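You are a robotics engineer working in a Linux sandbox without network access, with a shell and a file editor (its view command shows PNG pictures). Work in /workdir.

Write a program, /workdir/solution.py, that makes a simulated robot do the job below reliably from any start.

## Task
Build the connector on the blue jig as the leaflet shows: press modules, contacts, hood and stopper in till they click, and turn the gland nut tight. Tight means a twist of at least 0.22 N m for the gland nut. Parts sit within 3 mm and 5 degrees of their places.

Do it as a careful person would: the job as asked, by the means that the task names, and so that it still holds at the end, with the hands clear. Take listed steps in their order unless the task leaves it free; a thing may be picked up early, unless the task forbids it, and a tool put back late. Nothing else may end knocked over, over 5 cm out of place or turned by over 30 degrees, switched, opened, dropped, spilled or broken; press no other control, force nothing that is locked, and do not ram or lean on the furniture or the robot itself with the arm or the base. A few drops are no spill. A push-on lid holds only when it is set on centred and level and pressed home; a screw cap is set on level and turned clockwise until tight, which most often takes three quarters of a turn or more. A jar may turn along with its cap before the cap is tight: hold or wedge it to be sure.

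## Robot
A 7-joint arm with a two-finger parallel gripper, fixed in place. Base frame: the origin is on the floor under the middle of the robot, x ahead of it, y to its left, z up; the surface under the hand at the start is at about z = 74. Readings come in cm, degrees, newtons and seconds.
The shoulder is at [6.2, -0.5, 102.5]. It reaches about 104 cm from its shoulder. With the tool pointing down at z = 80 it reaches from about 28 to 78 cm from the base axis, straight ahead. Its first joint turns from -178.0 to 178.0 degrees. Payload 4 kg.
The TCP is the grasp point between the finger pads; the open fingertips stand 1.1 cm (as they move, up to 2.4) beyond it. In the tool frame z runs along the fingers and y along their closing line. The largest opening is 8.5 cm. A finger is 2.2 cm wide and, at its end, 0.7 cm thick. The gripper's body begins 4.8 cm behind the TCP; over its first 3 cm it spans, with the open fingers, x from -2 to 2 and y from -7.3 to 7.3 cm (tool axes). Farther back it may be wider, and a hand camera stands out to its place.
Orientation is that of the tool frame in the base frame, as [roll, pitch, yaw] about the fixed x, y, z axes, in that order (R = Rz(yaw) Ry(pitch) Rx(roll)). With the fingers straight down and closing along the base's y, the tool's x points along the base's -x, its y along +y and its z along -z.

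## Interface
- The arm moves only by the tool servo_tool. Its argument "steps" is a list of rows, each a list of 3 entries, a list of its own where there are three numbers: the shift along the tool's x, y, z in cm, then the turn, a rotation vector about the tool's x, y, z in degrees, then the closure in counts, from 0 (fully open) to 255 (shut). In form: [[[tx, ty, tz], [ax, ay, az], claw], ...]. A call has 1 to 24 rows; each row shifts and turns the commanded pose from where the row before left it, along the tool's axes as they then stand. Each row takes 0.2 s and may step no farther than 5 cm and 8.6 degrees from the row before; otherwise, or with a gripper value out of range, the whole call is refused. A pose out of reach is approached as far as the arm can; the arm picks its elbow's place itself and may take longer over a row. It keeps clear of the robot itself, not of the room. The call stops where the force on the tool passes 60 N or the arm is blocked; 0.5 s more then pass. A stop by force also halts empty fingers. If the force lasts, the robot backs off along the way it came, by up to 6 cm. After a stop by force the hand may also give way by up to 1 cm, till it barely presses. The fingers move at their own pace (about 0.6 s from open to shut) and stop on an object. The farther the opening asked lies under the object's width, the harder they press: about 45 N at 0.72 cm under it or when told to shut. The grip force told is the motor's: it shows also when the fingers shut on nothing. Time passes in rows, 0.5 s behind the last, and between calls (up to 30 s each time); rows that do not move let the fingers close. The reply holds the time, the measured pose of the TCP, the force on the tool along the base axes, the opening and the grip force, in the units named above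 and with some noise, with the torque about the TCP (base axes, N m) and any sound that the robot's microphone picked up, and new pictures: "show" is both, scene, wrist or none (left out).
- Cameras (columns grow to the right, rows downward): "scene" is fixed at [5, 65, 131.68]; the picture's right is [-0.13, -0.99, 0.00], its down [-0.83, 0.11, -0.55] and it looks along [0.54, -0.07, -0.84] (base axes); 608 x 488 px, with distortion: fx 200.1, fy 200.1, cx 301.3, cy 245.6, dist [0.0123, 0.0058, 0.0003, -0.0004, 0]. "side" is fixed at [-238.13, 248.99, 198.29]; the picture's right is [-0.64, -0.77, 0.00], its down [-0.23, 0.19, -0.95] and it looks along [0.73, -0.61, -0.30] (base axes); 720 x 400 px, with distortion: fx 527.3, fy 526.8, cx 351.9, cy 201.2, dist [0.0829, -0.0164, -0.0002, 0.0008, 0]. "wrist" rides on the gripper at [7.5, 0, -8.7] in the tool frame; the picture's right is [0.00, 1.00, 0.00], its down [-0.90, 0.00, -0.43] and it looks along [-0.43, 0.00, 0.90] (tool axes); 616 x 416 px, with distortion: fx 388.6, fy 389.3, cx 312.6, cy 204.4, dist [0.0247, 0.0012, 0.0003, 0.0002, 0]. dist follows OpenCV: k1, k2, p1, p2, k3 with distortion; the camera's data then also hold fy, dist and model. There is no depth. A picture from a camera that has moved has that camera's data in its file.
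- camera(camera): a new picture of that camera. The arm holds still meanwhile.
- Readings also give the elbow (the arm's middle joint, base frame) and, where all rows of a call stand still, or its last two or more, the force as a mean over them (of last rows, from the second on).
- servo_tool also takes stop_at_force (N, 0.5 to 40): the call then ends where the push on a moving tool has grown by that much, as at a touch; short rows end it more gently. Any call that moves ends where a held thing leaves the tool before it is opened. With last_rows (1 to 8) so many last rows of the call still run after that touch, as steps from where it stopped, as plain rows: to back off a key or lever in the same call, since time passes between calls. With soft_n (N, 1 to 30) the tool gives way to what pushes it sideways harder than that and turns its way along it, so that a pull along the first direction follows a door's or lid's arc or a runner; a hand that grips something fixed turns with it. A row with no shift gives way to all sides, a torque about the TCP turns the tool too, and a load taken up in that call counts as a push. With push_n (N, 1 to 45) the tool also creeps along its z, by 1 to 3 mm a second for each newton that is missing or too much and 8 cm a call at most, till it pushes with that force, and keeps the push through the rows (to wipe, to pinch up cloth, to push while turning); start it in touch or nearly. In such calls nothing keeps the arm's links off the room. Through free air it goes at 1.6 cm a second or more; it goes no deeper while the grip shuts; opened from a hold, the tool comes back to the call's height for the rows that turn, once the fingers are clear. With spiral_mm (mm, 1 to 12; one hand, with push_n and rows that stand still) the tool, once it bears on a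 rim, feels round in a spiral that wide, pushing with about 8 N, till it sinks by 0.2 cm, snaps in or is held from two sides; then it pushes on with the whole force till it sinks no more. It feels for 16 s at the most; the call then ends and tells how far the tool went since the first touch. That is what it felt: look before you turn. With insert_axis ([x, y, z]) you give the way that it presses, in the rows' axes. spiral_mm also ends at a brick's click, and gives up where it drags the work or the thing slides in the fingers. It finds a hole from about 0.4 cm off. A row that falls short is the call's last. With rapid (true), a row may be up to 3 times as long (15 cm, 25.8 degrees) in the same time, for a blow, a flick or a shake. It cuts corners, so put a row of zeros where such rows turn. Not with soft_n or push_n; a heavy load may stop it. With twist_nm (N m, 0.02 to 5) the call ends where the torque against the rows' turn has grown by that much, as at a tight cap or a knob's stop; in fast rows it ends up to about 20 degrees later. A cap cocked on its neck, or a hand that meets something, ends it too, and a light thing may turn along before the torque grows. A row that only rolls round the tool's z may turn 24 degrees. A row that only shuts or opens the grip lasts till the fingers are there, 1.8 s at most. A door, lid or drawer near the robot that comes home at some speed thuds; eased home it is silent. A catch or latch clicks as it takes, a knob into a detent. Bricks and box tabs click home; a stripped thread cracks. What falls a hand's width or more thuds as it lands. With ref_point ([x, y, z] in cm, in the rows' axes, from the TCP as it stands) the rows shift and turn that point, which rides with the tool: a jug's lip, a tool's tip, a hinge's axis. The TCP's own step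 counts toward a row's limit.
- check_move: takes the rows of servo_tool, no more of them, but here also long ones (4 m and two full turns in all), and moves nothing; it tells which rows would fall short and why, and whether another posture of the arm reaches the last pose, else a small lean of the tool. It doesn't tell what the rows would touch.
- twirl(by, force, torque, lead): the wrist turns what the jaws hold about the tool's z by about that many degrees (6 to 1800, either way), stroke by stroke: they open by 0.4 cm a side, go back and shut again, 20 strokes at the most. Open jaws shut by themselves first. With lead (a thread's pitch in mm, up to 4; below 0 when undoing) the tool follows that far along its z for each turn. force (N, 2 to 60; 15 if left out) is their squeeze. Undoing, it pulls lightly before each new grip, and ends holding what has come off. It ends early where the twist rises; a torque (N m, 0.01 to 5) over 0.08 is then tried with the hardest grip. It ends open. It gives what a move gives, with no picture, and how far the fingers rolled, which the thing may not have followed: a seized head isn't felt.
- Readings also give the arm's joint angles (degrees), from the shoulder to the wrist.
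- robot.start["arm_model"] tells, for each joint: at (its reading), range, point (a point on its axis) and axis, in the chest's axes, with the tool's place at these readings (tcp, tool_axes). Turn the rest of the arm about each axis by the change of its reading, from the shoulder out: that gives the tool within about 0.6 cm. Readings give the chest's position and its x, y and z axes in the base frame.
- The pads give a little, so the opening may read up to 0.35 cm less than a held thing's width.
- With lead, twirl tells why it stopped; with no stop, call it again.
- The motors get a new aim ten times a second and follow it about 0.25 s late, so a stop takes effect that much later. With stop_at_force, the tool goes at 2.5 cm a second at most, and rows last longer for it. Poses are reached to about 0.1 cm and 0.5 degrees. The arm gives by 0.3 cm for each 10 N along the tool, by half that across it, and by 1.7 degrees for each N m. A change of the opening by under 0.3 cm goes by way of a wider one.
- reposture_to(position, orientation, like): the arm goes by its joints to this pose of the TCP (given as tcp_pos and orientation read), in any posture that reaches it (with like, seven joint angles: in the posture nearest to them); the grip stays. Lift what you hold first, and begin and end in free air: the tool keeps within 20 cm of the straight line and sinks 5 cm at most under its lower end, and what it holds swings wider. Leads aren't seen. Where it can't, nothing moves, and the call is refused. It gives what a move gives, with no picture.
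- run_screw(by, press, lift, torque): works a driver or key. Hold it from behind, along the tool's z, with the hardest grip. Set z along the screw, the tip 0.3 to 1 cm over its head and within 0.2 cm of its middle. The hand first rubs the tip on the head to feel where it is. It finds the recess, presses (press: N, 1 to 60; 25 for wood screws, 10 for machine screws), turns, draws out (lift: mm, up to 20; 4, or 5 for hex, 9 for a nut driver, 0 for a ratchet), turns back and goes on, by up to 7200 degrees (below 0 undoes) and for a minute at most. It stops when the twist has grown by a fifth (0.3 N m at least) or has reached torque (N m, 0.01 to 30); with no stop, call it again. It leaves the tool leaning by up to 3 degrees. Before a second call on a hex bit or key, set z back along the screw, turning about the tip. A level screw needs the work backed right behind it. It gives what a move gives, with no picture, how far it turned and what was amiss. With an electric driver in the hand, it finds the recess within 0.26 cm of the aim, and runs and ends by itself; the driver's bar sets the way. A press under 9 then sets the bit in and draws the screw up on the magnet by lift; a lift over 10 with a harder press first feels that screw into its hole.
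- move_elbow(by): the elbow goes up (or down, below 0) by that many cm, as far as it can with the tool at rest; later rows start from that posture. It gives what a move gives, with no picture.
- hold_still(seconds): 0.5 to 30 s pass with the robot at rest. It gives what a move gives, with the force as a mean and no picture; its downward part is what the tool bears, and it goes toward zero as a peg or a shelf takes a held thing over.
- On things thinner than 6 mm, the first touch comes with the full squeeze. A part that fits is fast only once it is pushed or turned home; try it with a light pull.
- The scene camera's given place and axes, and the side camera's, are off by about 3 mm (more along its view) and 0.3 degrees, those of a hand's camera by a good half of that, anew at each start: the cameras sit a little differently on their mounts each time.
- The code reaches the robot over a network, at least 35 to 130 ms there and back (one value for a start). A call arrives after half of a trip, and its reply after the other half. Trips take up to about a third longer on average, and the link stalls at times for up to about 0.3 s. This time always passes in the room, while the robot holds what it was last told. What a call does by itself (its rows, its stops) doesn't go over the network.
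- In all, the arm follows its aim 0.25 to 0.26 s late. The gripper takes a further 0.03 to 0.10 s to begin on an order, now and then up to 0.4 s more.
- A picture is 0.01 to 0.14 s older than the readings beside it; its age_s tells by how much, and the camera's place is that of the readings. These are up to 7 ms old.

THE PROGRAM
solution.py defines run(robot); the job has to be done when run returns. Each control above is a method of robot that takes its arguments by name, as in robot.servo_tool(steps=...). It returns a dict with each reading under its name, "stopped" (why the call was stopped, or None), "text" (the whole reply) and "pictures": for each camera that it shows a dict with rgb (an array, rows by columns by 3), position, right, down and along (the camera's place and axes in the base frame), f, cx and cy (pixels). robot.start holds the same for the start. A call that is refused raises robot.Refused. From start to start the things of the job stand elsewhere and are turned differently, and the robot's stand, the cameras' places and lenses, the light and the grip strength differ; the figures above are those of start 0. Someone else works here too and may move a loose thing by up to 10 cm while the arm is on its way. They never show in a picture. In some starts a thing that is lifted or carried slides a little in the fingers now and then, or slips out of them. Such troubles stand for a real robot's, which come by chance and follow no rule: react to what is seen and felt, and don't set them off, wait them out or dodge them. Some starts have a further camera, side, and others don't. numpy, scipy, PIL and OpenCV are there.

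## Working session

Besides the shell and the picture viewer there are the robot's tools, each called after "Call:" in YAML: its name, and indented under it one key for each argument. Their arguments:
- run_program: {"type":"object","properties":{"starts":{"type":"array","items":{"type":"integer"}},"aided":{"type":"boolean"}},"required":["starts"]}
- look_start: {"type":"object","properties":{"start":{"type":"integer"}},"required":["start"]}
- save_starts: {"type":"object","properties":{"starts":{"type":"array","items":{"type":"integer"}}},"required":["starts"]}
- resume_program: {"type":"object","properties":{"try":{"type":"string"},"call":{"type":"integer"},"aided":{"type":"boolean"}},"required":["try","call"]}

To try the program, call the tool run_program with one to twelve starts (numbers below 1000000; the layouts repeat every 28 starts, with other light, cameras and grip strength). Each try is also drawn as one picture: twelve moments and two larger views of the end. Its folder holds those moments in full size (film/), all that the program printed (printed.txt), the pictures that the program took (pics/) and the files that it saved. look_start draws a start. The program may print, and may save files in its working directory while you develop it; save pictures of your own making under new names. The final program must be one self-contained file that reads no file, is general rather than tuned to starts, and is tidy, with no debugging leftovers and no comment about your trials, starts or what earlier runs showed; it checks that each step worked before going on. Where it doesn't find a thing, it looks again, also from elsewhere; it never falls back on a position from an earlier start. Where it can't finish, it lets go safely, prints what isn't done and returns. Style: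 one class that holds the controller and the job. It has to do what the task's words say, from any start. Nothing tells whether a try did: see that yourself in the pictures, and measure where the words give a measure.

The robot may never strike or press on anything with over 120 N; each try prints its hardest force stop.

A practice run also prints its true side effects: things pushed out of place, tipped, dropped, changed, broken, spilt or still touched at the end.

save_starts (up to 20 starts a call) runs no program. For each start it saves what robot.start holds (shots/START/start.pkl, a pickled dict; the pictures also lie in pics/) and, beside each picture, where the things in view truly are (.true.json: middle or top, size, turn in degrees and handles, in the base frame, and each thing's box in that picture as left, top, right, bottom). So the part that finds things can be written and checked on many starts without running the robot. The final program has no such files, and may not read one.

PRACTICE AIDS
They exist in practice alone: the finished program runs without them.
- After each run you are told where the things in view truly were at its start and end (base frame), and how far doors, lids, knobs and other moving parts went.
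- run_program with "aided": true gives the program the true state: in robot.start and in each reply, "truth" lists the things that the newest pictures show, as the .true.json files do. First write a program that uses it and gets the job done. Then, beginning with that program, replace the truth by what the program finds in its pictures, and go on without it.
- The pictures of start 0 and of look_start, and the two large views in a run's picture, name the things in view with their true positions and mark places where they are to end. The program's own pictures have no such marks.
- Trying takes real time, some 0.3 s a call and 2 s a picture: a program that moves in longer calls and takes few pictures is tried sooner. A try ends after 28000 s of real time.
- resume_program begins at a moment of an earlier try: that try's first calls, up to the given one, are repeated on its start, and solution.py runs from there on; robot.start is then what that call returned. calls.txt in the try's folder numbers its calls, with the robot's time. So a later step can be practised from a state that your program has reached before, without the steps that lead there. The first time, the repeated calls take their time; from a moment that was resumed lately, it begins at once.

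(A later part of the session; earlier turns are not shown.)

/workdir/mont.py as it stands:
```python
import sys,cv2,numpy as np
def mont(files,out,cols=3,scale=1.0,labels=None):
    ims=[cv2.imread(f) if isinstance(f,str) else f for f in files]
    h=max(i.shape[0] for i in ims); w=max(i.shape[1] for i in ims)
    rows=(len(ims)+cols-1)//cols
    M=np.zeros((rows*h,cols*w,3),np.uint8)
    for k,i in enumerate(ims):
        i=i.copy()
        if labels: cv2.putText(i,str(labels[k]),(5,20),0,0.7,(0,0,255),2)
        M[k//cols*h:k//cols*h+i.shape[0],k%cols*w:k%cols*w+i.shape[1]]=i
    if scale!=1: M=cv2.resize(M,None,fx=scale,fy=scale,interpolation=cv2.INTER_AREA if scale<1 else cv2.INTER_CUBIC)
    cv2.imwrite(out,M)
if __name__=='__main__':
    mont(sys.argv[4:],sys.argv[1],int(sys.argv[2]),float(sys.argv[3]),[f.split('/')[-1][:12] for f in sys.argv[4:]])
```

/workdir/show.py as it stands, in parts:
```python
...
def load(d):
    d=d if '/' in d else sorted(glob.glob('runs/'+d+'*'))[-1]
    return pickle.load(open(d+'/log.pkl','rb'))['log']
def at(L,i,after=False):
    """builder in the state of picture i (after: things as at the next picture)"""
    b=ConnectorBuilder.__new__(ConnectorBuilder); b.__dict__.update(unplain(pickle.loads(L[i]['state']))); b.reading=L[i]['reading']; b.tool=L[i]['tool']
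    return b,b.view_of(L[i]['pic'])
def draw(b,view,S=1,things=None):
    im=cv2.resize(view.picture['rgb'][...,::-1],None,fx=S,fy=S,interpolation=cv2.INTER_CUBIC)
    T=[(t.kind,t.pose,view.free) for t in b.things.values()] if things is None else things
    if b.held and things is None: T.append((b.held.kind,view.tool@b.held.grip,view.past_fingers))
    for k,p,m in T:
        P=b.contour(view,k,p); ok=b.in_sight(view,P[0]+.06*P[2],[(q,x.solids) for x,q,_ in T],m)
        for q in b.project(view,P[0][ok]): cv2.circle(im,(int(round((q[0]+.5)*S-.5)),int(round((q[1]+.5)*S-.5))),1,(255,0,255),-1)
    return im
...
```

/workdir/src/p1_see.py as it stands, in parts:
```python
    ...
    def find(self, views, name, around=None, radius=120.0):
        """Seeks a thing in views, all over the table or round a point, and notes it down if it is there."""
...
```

Call:
run_program:
  starts: [3,8,2,14,16,17,19,20,21,23,24,27]
  aided: true

```text
start 3: the program ran to its end; ended at 818 s after 403 calls; force stops 0; side effects: none; picture: runs/028_start3/film.png
truly, at the start (base frame, cm): connector jig middle [44.8, 32.5, 75.4], turned -97.0 degrees; connector housing middle [60.9, 18.6, 76.5], turned 22.0 degrees; housing gasket middle [68.3, 5.3, 76.5], turned -47.0 degrees; rubber grommet middle [23.1, 68.7, 78.0], turned -45.0 degrees; orange module middle [34.2, 65.0, 79.0], turned -45.0 degrees; power contact middle [15.8, 61.3, 76.7], turned -45.0 degrees; power contact middle [19.5, 65.0, 76.7], turned -45.0 degrees; white module middle [26.8, 72.4, 79.0], turned -45.0 degrees; power contact middle [19.5, 57.6, 76.7], turned -45.0 degrees; power contact middle [23.2, 61.3, 76.7], turned -45.0 degrees; blue module middle [37.9, 61.4, 79.0],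 turned -45.0 degrees; power contact middle [23.2, 54.0, 76.7], turned -45.0 degrees; power contact middle [26.9, 57.7, 76.7], turned -45.0 degrees; green module middle [30.5, 68.7, 79.0], turned -45.0 degrees; power contact middle [26.9, 50.3, 76.7], turned -45.0 degrees; power contact middle [30.6, 54.0, 76.7], turned -45.0 degrees
truly, at the end (base frame, cm): connector jig middle [44.8, 32.5, 75.4], turned -97.0 degrees; connector housing middle [44.8, 32.5, 77.3], turned -97.0 degrees; housing gasket middle [44.8, 32.5, 78.1], turned 83.0 degrees; orange module middle [45.4, 37.2, 78.3], turned -97.0 degrees; white module middle [45.0, 34.0, 78.3], turned -97.0 degrees; blue module middle [44.6, 30.9, 78.3], turned -97.0 degrees; green module middle [44.2, 27.8, 78.3], turned -97.0 degrees; connector hood middle [44.8, 32.5, 82.5], turned 83.0 degrees; gland nut middle [44.8, 32.5, 86.8], turned -90.0 degrees; gland stopper middle [44.8, 32.5, 87.9], turned -120.0 degrees; connector leaflet middle [61.4, 47.3, 87.3], turned -45.0 degrees; connector shell rest middle [74.6, 11.2, 75.1], turned -47.0 degrees; connector parts block middle [26.9, 61.3, 75.6], turned -45.0 degrees
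Trying again: the gasket is not home
SKIP gasket the gasket is not home
Trying again: stopped on the way: stopped in row 1: the held thing left the tool; the commanded pose is now the measured one
end 0

start 8: the program ran to its end; ended at 877 s after 443 calls; force stops 0; side effects: none; picture: runs/028_start8/film.png
truly, at the start (base frame, cm): connector jig middle [45.5, 24.7, 75.4], turned -147.0 degrees; connector housing middle [66.4, 7.7, 78.1], turned -38.0 degrees; housing gasket middle [61.1, 1.0, 76.5], turned -38.0 degrees; orange module middle [24.6, 61.6, 79.0], turned -43.0 degrees; white module middle [17.0, 68.7, 79.0], turned -43.0 degrees; blue module middle [25.9, 55.8, 79.0], turned -140.0 degrees; green module middle [20.8, 65.1, 79.0], turned -43.0 degrees; connector hood middle [75.7, 20.2, 78.0], turned -46.0 degrees; gland nut middle [19.1, 59.6, 78.0], turned -43.0 degrees; gland stopper middle [27.9, 38.5, 75.3], turned 35.0 degrees; connector leaflet middle [54.4, 47.3, 87.3], turned -45.0 degrees; connector parts block middle [17.3, 57.7, 75.6], turned -43.0 degrees; connector shell rest middle [66.4, 7.7, 75.1], turned -38.0 degrees
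truly, at the end (base frame, cm): connector jig middle [44.8, 24.4, 75.4], turned -146.0 degrees; connector housing middle [44.8, 24.4, 77.3], turned -146.0 degrees; housing gasket middle [44.8, 24.4, 78.1], turned 34.0 degrees; orange module middle [48.7, 27.1, 78.3], turned -146.0 degrees; white module middle [46.1, 25.3, 78.3], turned -146.0 degrees; blue module middle [43.5, 23.5, 78.3], turned 34.0 degrees; green module middle [40.9, 21.8, 78.3], turned -146.0 degrees; connector hood middle [44.8, 24.4, 82.5], turned 34.0 degrees; gland nut middle [44.8, 24.4, 86.8], turned -98.0 degrees; gland stopper middle [44.8, 24.4, 87.9], turned 2.0 degrees; connector leaflet middle [54.4, 47.3, 87.3], turned -45.0 degrees; connector shell rest middle [66.4, 7.7, 75.1], turned -38.0 degrees
Trying again: the gasket is not home
SKIP gasket the gasket is not home
end 0

start 2: the program ran to its end; ended at 220 s after 76 calls; force stops 0; side effects: none; picture: runs/028_start2/film.png
truly, at the start (base frame, cm): connector jig middle [30.6, 32.9, 75.4], turned 18.0 degrees; connector housing middle [72.2, 8.5, 78.1], turned -36.0 degrees; housing gasket middle [67.2, 1.6, 76.5], turned -36.0 degrees; orange module middle [29.0, 65.6, 79.0], turned -89.0 degrees; white module middle [25.0, 69.8, 79.0], turned -49.0 degrees; blue module middle [35.3, 58.1, 79.0], turned -49.0 degrees; green module middle [28.4, 55.5, 79.0], turned -135.0 degrees; connector hood middle [77.3, 15.5, 80.2], turned -36.0 degrees; gland nut middle [26.2, 60.5, 78.0], turned -49.0 degrees; connector shell rest middle [72.2, 8.5, 75.1], turned -36.0 degrees; connector leaflet middle [54.4, 40.2, 87.3], turned -45.0 degrees
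truly, at the end (base frame, cm): connector jig middle [30.6, 32.9, 75.4], turned 18.0 degrees; connector housing middle [72.2, 8.5, 78.1], turned -36.0 degrees; orange module middle [29.0, 65.6, 79.0], turned -89.0 degrees; white module middle [25.0, 69.8, 79.0], turned -49.0 degrees; blue module middle [35.3, 58.1, 79.0], turned -49.0 degrees; green module middle [28.4, 55.5, 79.0], turned -135.0 degrees; connector hood middle [77.3, 15.5, 80.2], turned -36.0 degrees; gland nut middle [26.2, 60.5, 78.0], turned -49.0 degrees; connector leaflet middle [54.4, 40.2, 87.3], turned -45.0 degrees; connector parts block middle [24.3, 58.8, 75.6], turned -49.0 degrees
Trying again: the fingers touched something beside the housing
Trying again: the fingers touched something beside the housing
Trying again: the fingers touched something beside the housing
Trying again: the fingers touched something beside the housing
SKIP housing the housing could not be fitted
end 18

start 14: the program ran to its end; ended at 801 s after 396 calls; force stops 0; side effects: none; picture: runs/028_start14/film.png
truly, at the start (base frame, cm): connector jig middle [39.0, 7.7, 75.4], turned -119.0 degrees; connector housing middle [44.4, -35.3, 78.1], turned -97.0 degrees; housing gasket middle [35.9, -34.2, 76.5], turned -97.0 degrees; orange module middle [48.0, 31.8, 79.0], turned -89.0 degrees; white module middle [47.8, 42.2, 79.0], turned -89.0 degrees; blue module middle [48.1, 26.6, 79.0], turned -89.0 degrees; green module middle [47.9, 37.0, 79.0], turned -89.0 degrees; power contact middle [37.7, 26.5, 76.7], turned -89.0 degrees; connector hood middle [61.8, -36.1, 78.7], turned 41.0 degrees; gland nut middle [42.7, 34.4, 78.0], turned -89.0 degrees; connector leaflet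 middle [61.1, 0.0, 87.3], turned -88.0 degrees
truly, at the end (base frame, cm): connector jig middle [39.0, 7.7, 75.4], turned -119.0 degrees; connector housing middle [39.0, 7.7, 77.3], turned -119.0 degrees; housing gasket middle [39.1, 7.7, 78.1], turned 61.0 degrees; orange module middle [41.3, 11.9, 78.3], turned -119.0 degrees; white module middle [39.8, 9.1, 78.3], turned -119.0 degrees; blue module middle [38.3, 6.3, 78.3], turned -119.0 degrees; green module middle [36.8, 3.6, 78.3], turned -119.0 degrees; connector hood middle [39.0, 7.7, 82.5], turned 61.0 degrees; gland nut middle [39.0, 7.7, 86.8], turned -133.0 degrees; gland stopper middle [39.0, 7.7, 87.9], turned 169.0 degrees; connector leaflet middle [61.1, 0.0, 87.3], turned -88.0 degrees; connector parts block middle [40.1, 34.4, 75.6], turned -89.0 degrees; connector shell rest middle [44.4, -35.3, 75.1], turned -97.0 degrees
Trying again: the gasket is not home
SKIP gasket the gasket is not home
end 0

start 16: the program ran to its end; ended at 840 s after 418 calls; force stops 0; side effects: none; picture: runs/028_start16/film.png
truly, at the start (base frame, cm): connector jig middle [40.2, 20.1, 75.4], turned -69.0 degrees; connector housing middle [63.7, 6.1, 78.1], turned -35.0 degrees; housing gasket middle [58.7, -0.9, 76.5], turned -35.0 degrees; rubber grommet middle [12.1, 66.3, 78.0], turned -41.0 degrees; orange module middle [23.4, 63.5, 79.0], turned -41.0 degrees; power contact middle [5.4, 58.4, 76.7], turned -41.0 degrees; power contact middle [8.8, 62.4, 76.7], turned -41.0 degrees; white module middle [15.5, 70.3, 79.0], turned -41.0 degrees; power contact middle [9.3, 55.1, 76.7], turned -41.0 degrees; power contact middle [12.7, 59.0, 76.7], turned -41.0 degrees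; blue module middle [27.4, 60.1, 79.0], turned -41.0 degrees; power contact middle [13.3, 51.7, 76.7], turned -41.0 degrees; power contact middle [16.7, 55.6, 76.7], turned -41.0 degrees; green module middle [19.5, 66.9, 79.0], turned -41.0 degrees; connector hood middle [79.1, 13.5, 78.6], turned -83.0 degrees; gland nut middle [18.1, 61.3, 78.0], turned -41.0 degrees
truly, at the end (base frame, cm): connector jig middle [40.3, 20.2, 75.4], turned -69.0 degrees; connector housing middle [40.3, 20.2, 77.3], turned -69.0 degrees; housing gasket middle [40.3, 20.2, 78.1], turned 111.0 degrees; orange module middle [38.5, 24.6, 78.3], turned -69.0 degrees; white module middle [39.7, 21.6, 78.3], turned -69.0 degrees; blue module middle [40.8, 18.7, 78.3], turned -69.0 degrees; green module middle [42.0, 15.8, 78.3], turned -69.0 degrees; connector hood middle [40.3, 20.2, 82.5], turned 111.0 degrees; gland nut middle [40.3, 20.2, 86.8], turned -81.0 degrees; gland stopper middle [40.3, 20.2, 87.9], turned 48.0 degrees; connector leaflet middle [47.9, 40.4, 87.3], turned -45.0 degrees; connector shell rest middle [63.7, 6.1, 75.1], turned -35.0 degrees
Trying again: the gasket is not home
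SKIP gasket the gasket is not home
end 0

start 17: the program ran to its end; ended at 860 s after 438 calls; force stops 0; side effects: none; picture: runs/028_start17/film.png
truly, at the start (base frame, cm): connector jig middle [26.4, 26.9, 75.4], turned 113.0 degrees; connector housing middle [65.4, 10.3, 78.1], turned -42.0 degrees; housing gasket middle [59.6, 3.8, 76.5], turned -42.0 degrees; rubber grommet middle [6.8, 58.5, 78.0], turned -43.0 degrees; orange module middle [18.0, 55.3, 79.0], turned -43.0 degrees; power contact middle [-0.3, 50.8, 76.7], turned -43.0 degrees; power contact middle [3.3, 54.7, 76.7], turned -43.0 degrees; white module middle [10.3, 62.3, 79.0], turned -43.0 degrees; power contact middle [3.6, 47.3, 76.7], turned -43.0 degrees; power contact middle [7.1, 51.1, 76.7], turned -43.0 degrees; blue module middle [21.8, 51.7, 79.0], turned -43.0 degrees; power contact middle [7.4, 43.8, 76.7], turned -43.0 degrees; power contact middle [10.9, 47.6, 76.7], turned -43.0 degrees; green module middle [14.1, 58.8, 79.0], turned -43.0 degrees; power contact middle [11.2, 40.3, 76.7], turned -43.0 degrees; power contact middle [14.8, 44.1, 76.7], turned -43.0 degrees
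truly, at the end (base frame, cm): connector jig middle [26.5, 26.9, 75.4], turned 113.0 degrees; connector housing middle [26.5, 26.9, 77.3], turned 113.0 degrees; housing gasket middle [26.4, 26.9, 78.1], turned 113.0 degrees; orange module middle [28.3, 22.6, 78.3], turned -67.0 degrees; white module middle [27.1, 25.4, 78.3], turned -67.0 degrees; blue module middle [25.8, 28.3, 78.3], turned -67.0 degrees; green module middle [24.6, 31.2, 78.3], turned -67.0 degrees; connector hood middle [26.5, 26.9, 82.5], turned 113.0 degrees; gland nut middle [26.5, 26.9, 86.8], turned -169.0 degrees; gland stopper middle [26.5, 26.9, 87.9], turned -1.0 degrees; connector leaflet middle [47.3, 40.2, 87.3], turned -45.0 degrees; connector parts block middle [10.8, 51.3, 75.6], turned -42.0 degrees; connector shell rest middle [65.3, 10.3, 75.1], turned -42.0 degrees
Trying again: stopped on the way: stopped in row 3: the held thing left the tool; the commanded pose is now the measured one
end 0

start 19: the program ran to its end; ended at 784 s after 407 calls; force stops 0; side effects: none; picture: runs/028_start19/film.png
truly, at the start (base frame, cm): connector jig middle [39.3, 7.3, 75.4], turned 161.0 degrees; connector housing middle [49.4, -29.1, 78.1], turned -81.0 degrees; housing gasket middle [40.9, -30.4, 76.5], turned -81.0 degrees; rubber grommet middle [47.7, 45.8, 78.0], turned -92.0 degrees; orange module middle [52.4, 35.2, 79.0], turned -92.0 degrees; power contact middle [37.3, 46.2, 76.7], turned -92.0 degrees; power contact middle [42.5, 46.0, 76.7], turned -92.0 degrees; white module middle [52.9, 45.6, 79.0], turned -92.0 degrees; power contact middle [37.1, 41.0, 76.7], turned -92.0 degrees; power contact middle [42.3, 40.8, 76.7], turned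 -92.0 degrees; blue module middle [52.2, 30.0, 79.0], turned -92.0 degrees; power contact middle [36.9, 35.8, 76.7], turned -92.0 degrees; power contact middle [42.1, 35.6, 76.7], turned -92.0 degrees; green module middle [52.7, 40.4, 79.0], turned -92.0 degrees; power contact middle [36.7, 30.6, 76.7], turned -92.0 degrees; power contact middle [41.9, 30.4, 76.7], turned -92.0 degrees
truly, at the end (base frame, cm): connector jig middle [39.3, 7.3, 75.4], turned 161.0 degrees; connector housing middle [39.3, 7.3, 77.3], turned 161.0 degrees; housing gasket middle [39.4, 7.3, 78.1], turned -19.0 degrees; connector hood middle [39.3, 7.3, 82.5], turned -19.0 degrees; gland nut middle [39.3, 7.3, 86.8], turned -139.0 degrees; gland stopper middle [39.3, 7.3, 87.9], turned -1.0 degrees; connector leaflet middle [61.9, 5.0, 87.3], turned -90.0 degrees; connector parts block middle [44.7, 38.0, 75.6], turned -92.0 degrees; connector shell rest middle [49.4, -29.1, 75.1], turned -81.0 degrees
end 0

start 20: the program ran to its end; ended at 802 s after 411 calls; force stops 0; side effects: none; picture: runs/028_start20/film.png
truly, at the start (base frame, cm): connector jig middle [22.5, 28.8, 75.4], turned 134.0 degrees; connector housing middle [53.3, 11.9, 78.1], turned -48.0 degrees; housing gasket middle [46.9, 6.1, 76.5], turned -48.0 degrees; rubber grommet middle [3.4, 71.6, 78.0], turned -43.0 degrees; orange module middle [14.5, 68.3, 79.0], turned -43.0 degrees; power contact middle [-3.7, 64.0, 76.7], turned -43.0 degrees; power contact middle [-0.2, 67.8, 76.7], turned -43.0 degrees; white module middle [6.9, 75.4, 79.0], turned -43.0 degrees; power contact middle [0.1, 60.5, 76.7], turned -43.0 degrees; power contact middle [3.6, 64.3, 76.7], turned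 -43.0 degrees; blue module middle [15.3, 60.3, 79.0], turned 42.0 degrees; power contact middle [3.9, 56.9, 76.7], turned -43.0 degrees; power contact middle [7.4, 60.7, 76.7], turned -43.0 degrees; green module middle [10.7, 71.8, 79.0], turned -43.0 degrees; power contact middle [7.6, 53.4, 76.7], turned -43.0 degrees; power contact middle [11.2, 57.1, 76.7], turned -43.0 degrees
truly, at the end (base frame, cm): connector jig middle [22.5, 28.9, 75.4], turned 134.0 degrees; connector housing middle [22.5, 28.8, 77.3], turned 135.0 degrees; housing gasket middle [22.5, 28.8, 78.1], turned 135.0 degrees; white module middle [23.6, 27.7, 78.3], turned -45.0 degrees; blue module middle [21.4, 30.0, 78.3], turned 135.0 degrees; green module middle [19.2, 32.2, 78.3], turned -46.0 degrees; power contact middle [7.7, 53.3, 76.7], turned -43.0 degrees; connector hood middle [22.5, 28.8, 82.5], turned -45.0 degrees; gland nut middle [22.5, 28.8, 86.8], turned -86.0 degrees; gland stopper middle [22.5, 28.8, 87.9], turned 69.0 degrees; connector leaflet middle [40.1, 47.9, 87.3], turned -43.0 degrees; connector shell rest middle [53.3, 11.8, 75.1], turned -48.0 degrees; connector parts block middle [7.3, 64.3, 75.6], turned -43.0 degrees
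Trying again: no contact is to be found
SKIP contact no contact is to be found
end 0

start 21: the program ran to its end; ended at 930 s after 501 calls; force stops 0; side effects: none; picture: runs/028_start21/film.png
truly, at the start (base frame, cm): connector jig middle [42.6, 8.6, 75.4], turned 179.0 degrees; connector housing middle [54.9, -30.2, 78.1], turned -97.0 degrees; housing gasket middle [46.4, -29.2, 76.5], turned -97.0 degrees; rubber grommet middle [53.3, 47.8, 78.0], turned -84.0 degrees; orange module middle [59.5, 38.0, 79.0], turned -84.0 degrees; power contact middle [42.9, 46.7, 76.7], turned -84.0 degrees; power contact middle [48.1, 47.2, 76.7], turned -84.0 degrees; white module middle [58.4, 48.3, 79.0], turned -84.0 degrees; power contact middle [43.5, 41.5, 76.7], turned -84.0 degrees; power contact middle [48.6, 42.1, 76.7], turned -84.0 degrees; blue module middle [56.5, 32.6, 79.0], turned -33.0 degrees; power contact middle [44.0, 36.3, 76.7], turned -84.0 degrees; power contact middle [49.2, 36.9, 76.7], turned -84.0 degrees; green module middle [59.0, 43.2, 79.0], turned -84.0 degrees; power contact middle [44.6, 31.2, 76.7], turned -84.0 degrees; power contact middle [49.7, 31.7, 76.7], turned -84.0 degrees
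truly, at the end (base frame, cm): connector jig middle [42.6, 8.6, 75.4], turned 179.0 degrees; connector housing middle [42.6, 8.6, 77.3], turned 179.0 degrees; housing gasket middle [42.6, 8.6, 78.1], turned -1.0 degrees; orange module middle [47.3, 8.6, 78.3], turned 179.0 degrees; power contact middle [40.2, 13.6, 75.6], turned -2.0 degrees; white module middle [44.2, 8.6, 78.3], turned 179.0 degrees; blue module middle [41.1, 8.6, 78.3], turned 179.0 degrees; green module middle [37.9, 8.7, 78.3], turned 179.0 degrees; connector hood middle [42.6, 8.6, 82.5], turned -1.0 degrees; gland nut middle [42.6, 8.6, 86.8], turned -130.0 degrees; gland stopper middle [42.6, 8.6, 87.9], turned 5.0 degrees; connector leaflet middle [65.9, 5.1, 87.3], turned -88.0 degrees; connector parts block middle [51.5, 39.7, 75.6], turned -84.0 degrees; connector shell rest middle [54.9, -30.2, 75.1], turned -97.0 degrees
Trying again: stopped on the way: stopped in row 19: the held thing left the tool; the commanded pose is now the measured one
Trying again: the contact 3 cannot be measured
Trying again: the contact 3 cannot be measured
Trying again: the contact 3 cannot be measured
SKIP contact the contact could not be fitted
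Trying again: the contact 3 cannot be measured
Trying again: the contact 3 cannot be measured
Trying again: the contact 3 is not to be found
SKIP contact the contact 3 is not to be found
end 0

start 23: the program ran to its end; ended at 542 s after 261 calls; force stops 0; side effects: cn hood is still touched; picture: runs/028_start23/film.png
truly, at the start (base frame, cm): connector jig middle [40.4, 22.1, 75.4], turned -148.0 degrees; connector housing middle [63.9, 7.4, 78.1], turned -37.0 degrees; housing gasket middle [58.8, 0.5, 76.5], turned -37.0 degrees; orange module middle [29.0, 66.3, 79.0], turned -54.0 degrees; power contact middle [10.3, 65.4, 76.7], turned -54.0 degrees; white module middle [22.8, 74.6, 79.0], turned -54.0 degrees; power contact middle [13.4, 61.2, 76.7], turned -54.0 degrees; power contact middle [17.6, 64.3, 76.7], turned -54.0 degrees; blue module middle [32.1, 62.1, 79.0], turned -54.0 degrees; power contact middle [16.5, 57.0, 76.7], turned -54.0 degrees; power contact middle [20.6, 60.1, 76.7], turned -54.0 degrees; green module middle [25.9, 70.5, 79.0], turned -54.0 degrees; power contact middle [19.5, 52.8, 76.7], turned -54.0 degrees; power contact middle [23.7, 55.9, 76.7], turned -54.0 degrees; connector hood middle [78.4, 15.4, 78.0], turned 144.0 degrees; gland nut middle [23.3, 65.3, 78.0], turned -54.0 degrees
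truly, at the end (base frame, cm): connector jig middle [40.4, 22.1, 75.4], turned -148.0 degrees; connector housing middle [40.4, 22.1, 77.3], turned -148.0 degrees; housing gasket middle [40.4, 22.1, 78.1], turned 32.0 degrees; orange module middle [44.4, 24.6, 78.4], turned -148.0 degrees; power contact middle [36.9, 18.9, 80.6], turned 178.0 degrees; white module middle [41.8, 23.0, 78.3], turned -148.0 degrees; power contact middle [35.9, 20.4, 80.6], turned -13.0 degrees; blue module middle [32.1, 62.1, 79.0], turned -54.0 degrees; green module middle [36.4, 19.7, 78.3], turned -148.0 degrees; connector hood middle [43.0, 20.1, 90.4], turned -89.0 degrees; gland nut middle [23.3, 65.3, 78.0], turned -54.0 degrees; connector leaflet middle [50.4, 43.8, 87.3], turned -46.0 degrees; connector shell rest middle [63.9, 7.4, 75.1], turned -37.0 degrees
Trying again: the gasket is not home
SKIP gasket the gasket is not home
Trying again: no way to hold the blue
SKIP blue no way to hold the blue
Trying again: the fingers did not shut on the hood
Trying again: no clear way
Trying again: no clear way
Trying again: no clear way
SKIP hood the hood could not be fitted
end 4

start 24: the program ran to its end; ended at 832 s after 431 calls; force stops 0; side effects: none; picture: runs/028_start24/film.png
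truly, at the start (base frame, cm): connector jig middle [37.5, -6.8, 75.4], turned 57.0 degrees; connector housing middle [45.5, -37.5, 78.1], turned -90.0 degrees; housing gasket middle [36.9, -37.5, 76.5], turned -90.0 degrees; rubber grommet middle [49.7, 36.1, 78.0], turned -91.0 degrees; orange module middle [54.8, 25.7, 79.0], turned -91.0 degrees; power contact middle [39.3, 36.2, 76.7], turned -91.0 degrees; power contact middle [44.5, 36.2, 76.7], turned -91.0 degrees; white module middle [54.9, 36.1, 79.0], turned -91.0 degrees; power contact middle [39.2, 31.0, 76.7], turned -91.0 degrees; power contact middle [44.4, 31.0, 76.7], turned -91.0 degrees; blue module middle [51.2, 20.1, 79.0], turned 9.0 degrees; power contact middle [39.2, 25.8, 76.7], turned -91.0 degrees; power contact middle [44.4, 25.8, 76.7], turned -91.0 degrees; green module middle [54.8, 30.9, 79.0], turned -91.0 degrees; power contact middle [39.1, 20.6, 76.7], turned -91.0 degrees; power contact middle [44.3, 20.6, 76.7], turned -91.0 degrees
truly, at the end (base frame, cm): connector jig middle [37.5, -6.8, 75.4], turned 57.0 degrees; connector housing middle [37.5, -6.8, 77.3], turned 57.0 degrees; housing gasket middle [37.5, -6.9, 78.1], turned 57.0 degrees; connector hood middle [37.5, -6.8, 82.5], turned -123.0 degrees; gland nut middle [37.5, -6.8, 86.8], turned -153.0 degrees; gland stopper middle [37.5, -6.8, 87.9], turned -24.0 degrees; connector leaflet middle [61.9, -5.0, 87.3], turned -90.0 degrees; connector shell rest middle [45.5, -37.5, 75.1], turned -90.0 degrees; connector parts block middle [47.0, 28.3, 75.6], turned -91.0 degrees
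end 0

start 27: the program ran to its end; ended at 833 s after 426 calls; force stops 0; side effects: none; picture: runs/028_start27/film.png
truly, at the start (base frame, cm): connector jig middle [40.5, 37.3, 75.4], turned 141.0 degrees; connector housing middle [74.2, 12.7, 78.1], turned -44.0 degrees; housing gasket middle [68.2, 6.6, 76.5], turned -44.0 degrees; orange module middle [32.7, 63.3, 79.0], turned -41.0 degrees; white module middle [24.8, 70.1, 79.0], turned -41.0 degrees; blue module middle [36.6, 59.9, 79.0], turned -41.0 degrees; green module middle [28.8, 66.7, 79.0], turned -41.0 degrees; connector hood middle [85.8, 24.0, 78.0], turned 134.0 degrees; gland nut middle [27.3, 61.1, 78.0], turned -41.0 degrees; connector shell rest middle [74.2, 12.7, 75.1], turned -44.0 degrees
truly, at the end (base frame, cm): connector jig middle [40.6, 37.3, 75.4], turned 141.0 degrees; connector housing middle [40.6, 37.3, 77.3], turned 141.0 degrees; housing gasket middle [40.5, 37.3, 78.1], turned -39.0 degrees; orange module middle [44.3, 34.3, 78.3], turned 141.0 degrees; blue module middle [39.4, 38.3, 78.3], turned 141.0 degrees; green module middle [36.9, 40.3, 78.3], turned -39.0 degrees; connector hood middle [40.6, 37.3, 82.5], turned 141.0 degrees; gland nut middle [40.6, 37.3, 86.8], turned -79.0 degrees; gland stopper middle [40.6, 37.3, 87.9], turned 26.0 degrees; connector leaflet middle [61.4, 47.3, 87.3], turned -45.0 degrees; connector parts block middle [25.6, 59.0, 75.6], turned -41.0 degrees; connector shell rest middle [74.2, 12.7, 75.1], turned -44.0 degrees
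end 0
```

```bash
cd /workdir
python - <<'E'
import re,glob
for d in sorted(glob.glob('runs/028_start*')):
    T=open(d+'/trace.txt').read().split('\n')
    tag='';out=[];n=0
    for l in T:
        m=re.match(r' plan (\w+)(.*)',l)
        if m:
            tag=m.group(1); n+=1
            if tag in('housing','hood') or 'lean 0' not in l and 'lean -0' not in l: out.append(tag+re.sub(r' cost.*','',m.group(2)))
        m=re.match(r' hold ([\d.]+) \(([\d.]+), array\(\[(.*?)\]\)\)(.*)',l)
        if m:
            v=[float(x) for x in m.group(3).split(',')]
            if abs(v[2])>.33 or abs(v[0])>.3 or float(m.group(1))<.7: out.append(f'SLIDE {tag}#{n} m{m.group(1)} {v} {m.group(4)[m.group(4).find("err"):] if "err" in m.group(4) else ""}')
        if 'left the tool' in l and '#' in l: out.append(f'{tag}#{n} OUT')
    print(d[8:],' | '.join(out))
E
grep -h -A0 'lies_on' runs/028_start*/trace.txt | grep -v ' pic' | cut -c1-75 | paste - - | head -12; sed -n '/plan housing/,/TROUBLE/p' runs/028_start2/trace.txt | head -9 | cut -c1-170
```

```text
_start14 housing (5.4, 0.6) yaw 180 lean 0 | hood (5.3, 3.0) yaw 180 lean 0
_start16 housing (5.4, 0.6) yaw 0 lean 0 | SLIDE housing#1 m0.74 [0.03, 0.08, 0.54] err [-0.11  0.01  0.24] yaw 0.1 tilt 0.3/0 | white (2.84, 2.8) yaw 90 lean 8 | SLIDE green#6 m0.88 [-0.11, -0.01, 0.53] err [-0.02 -0.06 -0.03] yaw 0.3 tilt 2.1/1 | hood (2.5, 6.5) yaw 300 lean -24
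_start17 housing (5.4, 0.6) yaw 0 lean 0 | housing#1 OUT | housing (5.4, 0.6) yaw 0 lean 0 | hood (2.5, 6.5) yaw 270 lean -31
_start19 housing (0.15, 1.1) yaw 90 lean 0 | hood (5.3, 3.0) yaw 0 lean 0 | SLIDE nut#17 m0.68 [-0.01, -0.01, -0.01]  | stopper (1.8, 1.1) yaw 45 lean 8
_start2 housing (5.4, 0.6) yaw 0 lean 0 | housing (5.4, 0.6) yaw 0 lean 0 | housing (5.4, 0.6) yaw 0 lean 0 | housing (5.4, 0.6) yaw 0 lean 0
_start20 housing (5.4, 0.6) yaw 0 lean 0 | white (3.64, 2.2) yaw 180 lean 16 | green (3.64, 2.2) yaw 180 lean 8 | hood (5.3, 3.0) yaw 180 lean 0 | SLIDE hood#14 m0.80 [0.07, -0.02, 0.76]  | SLIDE hood#14 m0.79 [0.07, -0.02, 0.77]  | grommet (1.7, 0.9) yaw 45 lean 8
_start21 housing (0.15, 1.1) yaw 90 lean 0 | white (3.64, 2.2) yaw 180 lean 8 | contact#13 OUT | hood (5.3, 3.0) yaw 0 lean 0 | SLIDE hood#30 m0.71 [0.01, 0.0, 0.48] err [ 0.04 -0.05 -0.03] yaw -0.1 tilt 0.2/0 | SLIDE hood#30 m0.68 [0.02, 0.0, 0.44] err [-0.05  0.01  0.01] yaw -0.1 tilt 0.1/0
_start23 housing (5.4, 0.6) yaw 180 lean 0 | white (2.84, 2.8) yaw 90 lean 16 | SLIDE white#4 m0.82 [0.01, -0.07, 0.54] err [0.01 0.04 0.35] yaw 0.0 tilt 0.6/1 | green (3.64, 3.4) yaw 180 lean 8 | hood (5.3, 3.0) yaw 0 lean 8 | hood (5.3, 3.0) yaw 0 lean 8
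_start24 housing (5.4, 0.6) yaw 0 lean 0 | hood (5.3, 3.0) yaw 0 lean 0
_start27 housing (5.4, 0.6) yaw 0 lean 0 | white (3.64, 2.2) yaw 180 lean 16 | hood (2.5, 6.5) yaw 60 lean 24
_start3 housing (5.4, 0.6) yaw 0 lean 0 | orange (3.64, 3.4) yaw 180 lean 8 | white (2.84, 2.8) yaw 90 lean 16 | white#4 OUT | white (2.84, 2.8) yaw 90 lean 16 | white (2.84, 2.8) yaw 90 lean 8 | SLIDE white#6 m0.95 [0.02, 0.0, 0.54] err [-0.13  0.01  0.05] yaw -0.1 tilt 0.3/0 | green (3.64, 3.4) yaw 180 lean 16 | hood (5.3, 3.0) yaw 0 lean 24
_start8 housing (5.4, 0.6) yaw 180 lean 0 | SLIDE white#4 m1.00 [-0.02, 0.05, 0.45] err [-0.08 -0.   -0.07] yaw 0.1 tilt 0.9/0 | hood (5.3, 3.0) yaw 0 lean 8
--	 lies_on True m0.97 s0.59 [-0.12  0.01  0.13  0.92  0.89  0.15] [39.05  7.7
--	--
 lies_on False m0.92 s0.58 [-0.04 -0.02  0.56  0.06  1.55  0.01] [39.    7.	--
--	 lies_on True m0.93 s0.62 [ 0.05  0.06  0.24  1.54 -0.6   0.05] [40.24 20.2
--	--
 lies_on False m0.79 s0.66 [ 0.01  0.03  0.57  0.04  2.34 -0.11] [40.3 20.2	--
--	 lies_on True m0.97 s0.61 [ 0.1  -0.03  0.12 -1.1  -1.04  0.  ] [26.37 27. 
--	--
 lies_on True m0.97 s0.57 [-0.02 -0.01  0.43  0.13 -1.39 -0.18] [26.42 26.8	--
--	 lies_on True m0.80 s0.60 [ 0.04  0.06  0.18 -1.4   0.59 -0.43] [39.23  7.3
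--	--
 lies_on True m0.88 s0.57 [-0.05 -0.    0.5  -0.04  0.65 -0.02] [39.39  7.2	--
 plan housing (5.4, 0.6) yaw 0 lean 0 cost 1.48
  #35 servo 17  p[72.18, 8.65, 86.41] f[0.1, 0.9, 1.1] tq0.02 w6.8 j3 -16.2 j7 -49.4   
 pic 13 housing pick<do_step
 track housing True m0.95 s0.63 [ 0.   -0.02  0.    0.    0.   -0.02] [72.22  8.51 78.04] err [ 0.02  0.01 -0.06] yaw -0.0 tilt 0.0/0
  #37 servo 4  p[72.2, 8.43, 82.6] f[0.5, -0.4, -0.6] tq0.0 w6.8 j3 -17.8 j7 -50.4   
  #38 servo 11 {'stop_at_force': 6} p[72.21, 8.52, 79.61] f[0.5, 0.1, 0.6] tq0.01 w6.84 j3 -17.3 j7 -50.7 stopped in row 11: TOUCH  
 TROUBLE the fingers touched something beside the housing
 plan housing (5.4, 0.6) yaw 0 lean 0 cost 1.47
  #45 servo 17  p[72.13, 8.59, 86.35] f[0.5, 0.0, -0.4] tq-0.01 w6.81 j3 -17.3 j7 -49.8   
```

```bash
cd /workdir && for s in 3 17 21; do echo "== $s"; grep -B4 -A1 'left the tool' runs/028_start$s/trace.txt | grep -v 'TROUBLE\| pic' | head -5 | cut -c1-160; done; sed -n '/left the tool/,$p' runs/028_start21/trace.txt | grep -v '^  #' | head -14 | cut -c1-160; python - <<'E'
from show import *
out=[];lab=[]
L=load('runs/028_start21'); ks=[k for k,l in enumerate(L) if 'look_at<looks' in l['tag'] and l['tag'].startswith('contact')]
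print(ks); print([(k,t) for k,l in enumerate(L) for t in l['truth'] if t['name']=='power contact' and t['tilt']>20][:1])
k=[k for k,l in enumerate(L) if l['tag'].startswith('hood measure')][0]
for k in (ks[3],k,len(L)-1): out.append(draw(*at(L,k),1,[])); lab.append(f'21 {k}')
L=load('runs/028_start20'); ks=[k for k,l in enumerate(L) if 'look_at<looks' in l['tag'] and l['tag'].startswith('contact')]
for k in ks[-2:]: out.append(draw(*at(L,k),1)); lab.append(f'20 {k}')
L=load('runs/028_start23'); ks=[k for k,l in enumerate(L) if l['tag'].startswith('hood')]
print([(k,L[k]['tag']) for k in ks]); out.append(draw(*at(L,ks[2]),1)); lab.append('23')
mont(out,'tmp/b.png',3,1,lab)
E
sed -n '/CK 4 /,$p' runs/028_start23/trace.txt | cut -c1-170 | grep -v ' pic' | head -42
```

```text
== 3
  #84 servo 2  p[26.23, 71.94, 84.5] f[0.4, -0.7, -0.1] tq0.0 w4.25 j3 -5.2 j7 -38.8   
  #85 servo 7 {'stop_at_force': 6} p[26.22, 71.97, 82.13] f[-0.4, -0.4, 0.4] tq0.01 w4.25 j3 -4.9 j7 -39.4   
  #86 servo 1  p[26.22, 71.94, 82.18] f[-0.2, 0.0, 0.2] tq-0.01 w2.86 j3 -5.1 j7 -39.3   
  #87 servo 3  p[26.25, 71.93, 85.29] f[0.0, -0.3, -1.0] tq0.0 w0.0 j3 -5.4 j7 -38.5   
  #88 servo 23  p[26.23, 71.84, 85.25] f[0.1, 0.5, -0.5] tq0.0 w0.0 j3 -5.3 j7 -38.5 stopped in row 1: the held thing left the tool  
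== 17
  #30 servo 11 {'stop_at_force': 6} p[65.2, 10.27, 78.78] f[-0.3, 0.7, -0.1] tq-0.03 w6.8 j3 13.0 j7 -43.3   
  #31 servo 1  p[65.45, 10.31, 78.82] f[-0.7, 0.0, -0.2] tq-0.02 w6.8 j3 13.1 j7 -43.4   
  #32 servo 1  p[65.43, 10.31, 78.82] f[-1.7, -0.4, 1.9] tq0.0 w5.39 j3 13.1 j7 -43.5   
  #33 servo 3  p[65.38, 10.05, 82.36] f[-0.7, -0.8, 4.7] tq0.01 w0.0 j3 13.5 j7 -43.7   
  #34 servo 24  p[64.54, 10.07, 82.78] f[0.3, 0.2, 2.3] tq-0.02 w0.0 j3 13.4 j7 -43.6 stopped in row 3: the held thing left the tool  
== 21
  #247 servo 7 {'stop_at_force': 6} p[42.76, 46.77, 79.4] f[-0.9, 0.9, 0.6] tq0.0 w2.37 j3 -6.9 j7 -5.4   
  #248 servo 1  p[42.9, 46.56, 79.36] f[-0.1, -0.2, 0.3] tq-0.03 w2.37 j3 -7.0 j7 -5.2   
  #249 servo 1  p[42.89, 46.57, 79.38] f[-0.2, 0.3, 0.6] tq-0.02 w1.01 j3 -7.0 j7 -5.2   
  #250 servo 3  p[42.86, 46.71, 82.66] f[0.5, 1.0, 0.6] tq-0.01 w1.01 j3 -7.2 j7 -5.1   
  #251 servo 19  p[38.1, 9.46, 90.33] f[-0.9, -0.5, 0.7] tq0.01 w0.0 j3 -18.5 j7 65.2 stopped in row 19: the held thing left the tool thud 
 TROUBLE stopped on the way: stopped in row 19: the held thing left the tool; the commanded pose is now the measured one
 plan contact 3 (1.0, 2.45) yaw 330 lean 0 cost 0.37
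 pic 44 contact pick<do_step
 track contact 3 False m0.16 s0.84 [-0.43 -0.17  0.    0.    0.    0.  ] [38.11  9.47 87.67] err [-2.99 -0.13  7.07] yaw -0.0 tilt 0.2/0
 pic 45 contact look_at<looks
 find contact 3 False 
 pic 46 contact look_at<locate
 pic 47 contact look_at<locate
 find contact 3 False 
 pic 48 contact overlook<sweep
 pic 49 contact overlook<sweep
 pic 50 contact overlook<sweep
 pic 51 contact overlook<sweep
 pic 52 contact overlook<sweep
[29, 30, 45, 53, 55, 57, 59, 61, 63, 65, 67, 69, 71, 73, 75, 77, 79, 81, 83]
[(44, {'name': 'power contact', 'centre': [40.1, 13.5, 75.7], 'size': [1.0, 1.0, 4.4], 'yaw': 1.0, 'tilt': 126, 'foot_top_z': [73.8, 77.5]})]
[(46, 'hood look_at<looks'), (47, 'hood look_at<looks'), (48, 'hood pick<do_step'), (49, 'hood look_at<looks'), (50, 'hood look_at<looks'), (51, 'hood look_at<looks'), (52, 'hood look_at<looks'), (53, 'hood pick<do_step'), (54, 'hood look_at<looks'), (55, 'hood look_at<looks')]
== CK 4 call 227 t=457.3 cpu=75
  #228 servo 14  p[70.11, 17.04, 94.52] f[0.9, 0.0, -0.6] tq0.01 w8.51 j3 32.7 j7 -76.4   
  #230 servo 24  p[77.43, 11.46, 96.29] f[-1.2, -0.2, -0.6] tq0.04 w8.51 j3 -18.1 j7 66.7   
 find hood True 0.91 [78.39 15.38 78.02] err [-0.01 -0.02  0.02] yaw -0.1 tilt 0.0/0
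 plan hood (5.3, 3.0) yaw 0 lean 8 cost 1.24
  #232 servo 18  p[76.2, 15.14, 88.68] f[0.5, -0.2, -0.1] tq0.0 w6.73 j3 8.2 j7 -49.3   
 track hood True m0.84 s1.00 [ 0.06  0.03  0.    0.    0.   -0.  ] [78.45 15.37 78.02] err [ 0.05 -0.03  0.02] yaw -0.1 tilt 0.0/0
  #234 servo 5  p[78.14, 15.48, 84.81] f[0.1, 0.0, 0.5] tq-0.01 w6.73 j3 8.4 j7 -49.5   
  #235 servo 16 {'stop_at_force': 6} p[78.14, 15.57, 79.34] f[0.5, -1.2, 3.1] tq-0.07 w6.73 j3 8.2 j7 -49.9   
  #236 servo 1  p[78.13, 15.59, 79.29] f[-0.3, 0.0, -0.3] tq0.01 w0.03 j3 8.4 j7 -50.0   
 TROUBLE the fingers did not shut on the hood
  #237 servo 6  p[78.16, 15.51, 84.2] f[0.3, -0.4, -0.6] tq-0.02 w0.03 j3 8.5 j7 -49.7   
  #238 servo 9  p[70.36, 17.03, 94.56] f[0.9, -0.5, 0.8] tq-0.01 w8.54 j3 26.0 j7 -82.3   
  #240 servo 24  p[77.56, 11.47, 96.31] f[0.1, 0.2, 0.3] tq0.01 w8.54 j3 -24.1 j7 65.4   
 find hood True 0.89 [74.8  24.81 78.02] err [0.   0.01 0.02] yaw -0.4 tilt 0.0/0
  #242 servo 22  p[64.62, 24.59, 100.15] f[-0.1, -0.9, 0.0] tq0.02 w8.54 j3 23.1 j7 -84.1   
  #244 servo 23  p[74.38, 20.84, 96.18] f[0.5, 0.0, 0.2] tq-0.02 w8.54 j3 -26.1 j7 64.7   
 find hood True 0.88 [74.81 24.83 78.02] err [0.01 0.03 0.02] yaw -0.5 tilt 0.0/0
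 plan hood (5.3, 3.0) yaw 0 lean 8 cost 1.83
  #246 servo 18  p[74.51, 25.0, 88.78] f[0.0, -0.5, -0.5] tq0.03 w6.72 j3 1.0 j7 -58.5   
 track hood True m0.84 s1.00 [0.02 0.02 0.   0.   0.   0.29] [74.84 24.83 78.02] err [0.04 0.03 0.02] yaw -0.2 tilt 0.0/0
  #248 servo 4  p[74.56, 25.03, 84.8] f[0.6, -0.6, -0.1] tq0.03 w6.72 j3 1.3 j7 -59.9   
  #249 servo 16 {'stop_at_force': 6} p[74.6, 24.99, 79.15] f[-0.3, 0.3, -0.4] tq-0.01 w6.72 j3 -1.6 j7 -61.5   
  #250 servo 1  p[74.6, 24.99, 79.19] f[-0.6, 0.0, 0.1] tq0.0 w5.28 j3 -1.6 j7 -61.6   
  #251 servo 3  p[74.63, 24.98, 82.35] f[0.0, -0.2, -2.2] tq0.0 w5.28 j3 -1.5 j7 -60.9   
 TROUBLE no clear way
  #252 servo 6  p[74.62, 25.08, 87.47] f[0.0, 0.8, -1.7] tq0.0 w5.28 j3 -1.3 j7 -59.8   
 TROUBLE no clear way
  #253 servo 6  p[74.54, 24.93, 92.34] f[0.3, -0.9, -2.8] tq0.02 w5.28 j3 -0.8 j7 -57.7   
 TROUBLE no clear way
  #254 servo 1  p[74.38, 24.93, 93.21] f[0.8, 0.2, -3.7] tq-0.01 w5.28 j3 0.0 j7 -57.7   
  #255 servo 1  p[74.38, 24.93, 93.16] f[0.8, -0.2, -2.6] tq0.0 w5.28 j3 0.0 j7 -57.7   
== CK 0 call 255 t=526.7 cpu=86
  #256 servo 24  p[35.4, 23.45, 92.24] f[0.4, -0.6, -2.8] tq0.02 w5.28 j3 15.1 j7 -129.8   
  #257 servo 1  p[35.98, 23.83, 91.43] f[-0.2, 0.3, -2.4] tq-0.01 w5.28 j3 15.0 j7 -128.8   
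  #259 servo 24  p[41.07, 20.08, 97.39] f[0.2, -0.8, -3.9] tq0.0 w5.28 j3 -7.0 j7 49.0   
  #260 servo 8  p[43.23, 19.73, 91.48] f[-0.6, 0.3, -2.9] tq-0.03 w5.28 j3 -12.9 j7 80.2   
```

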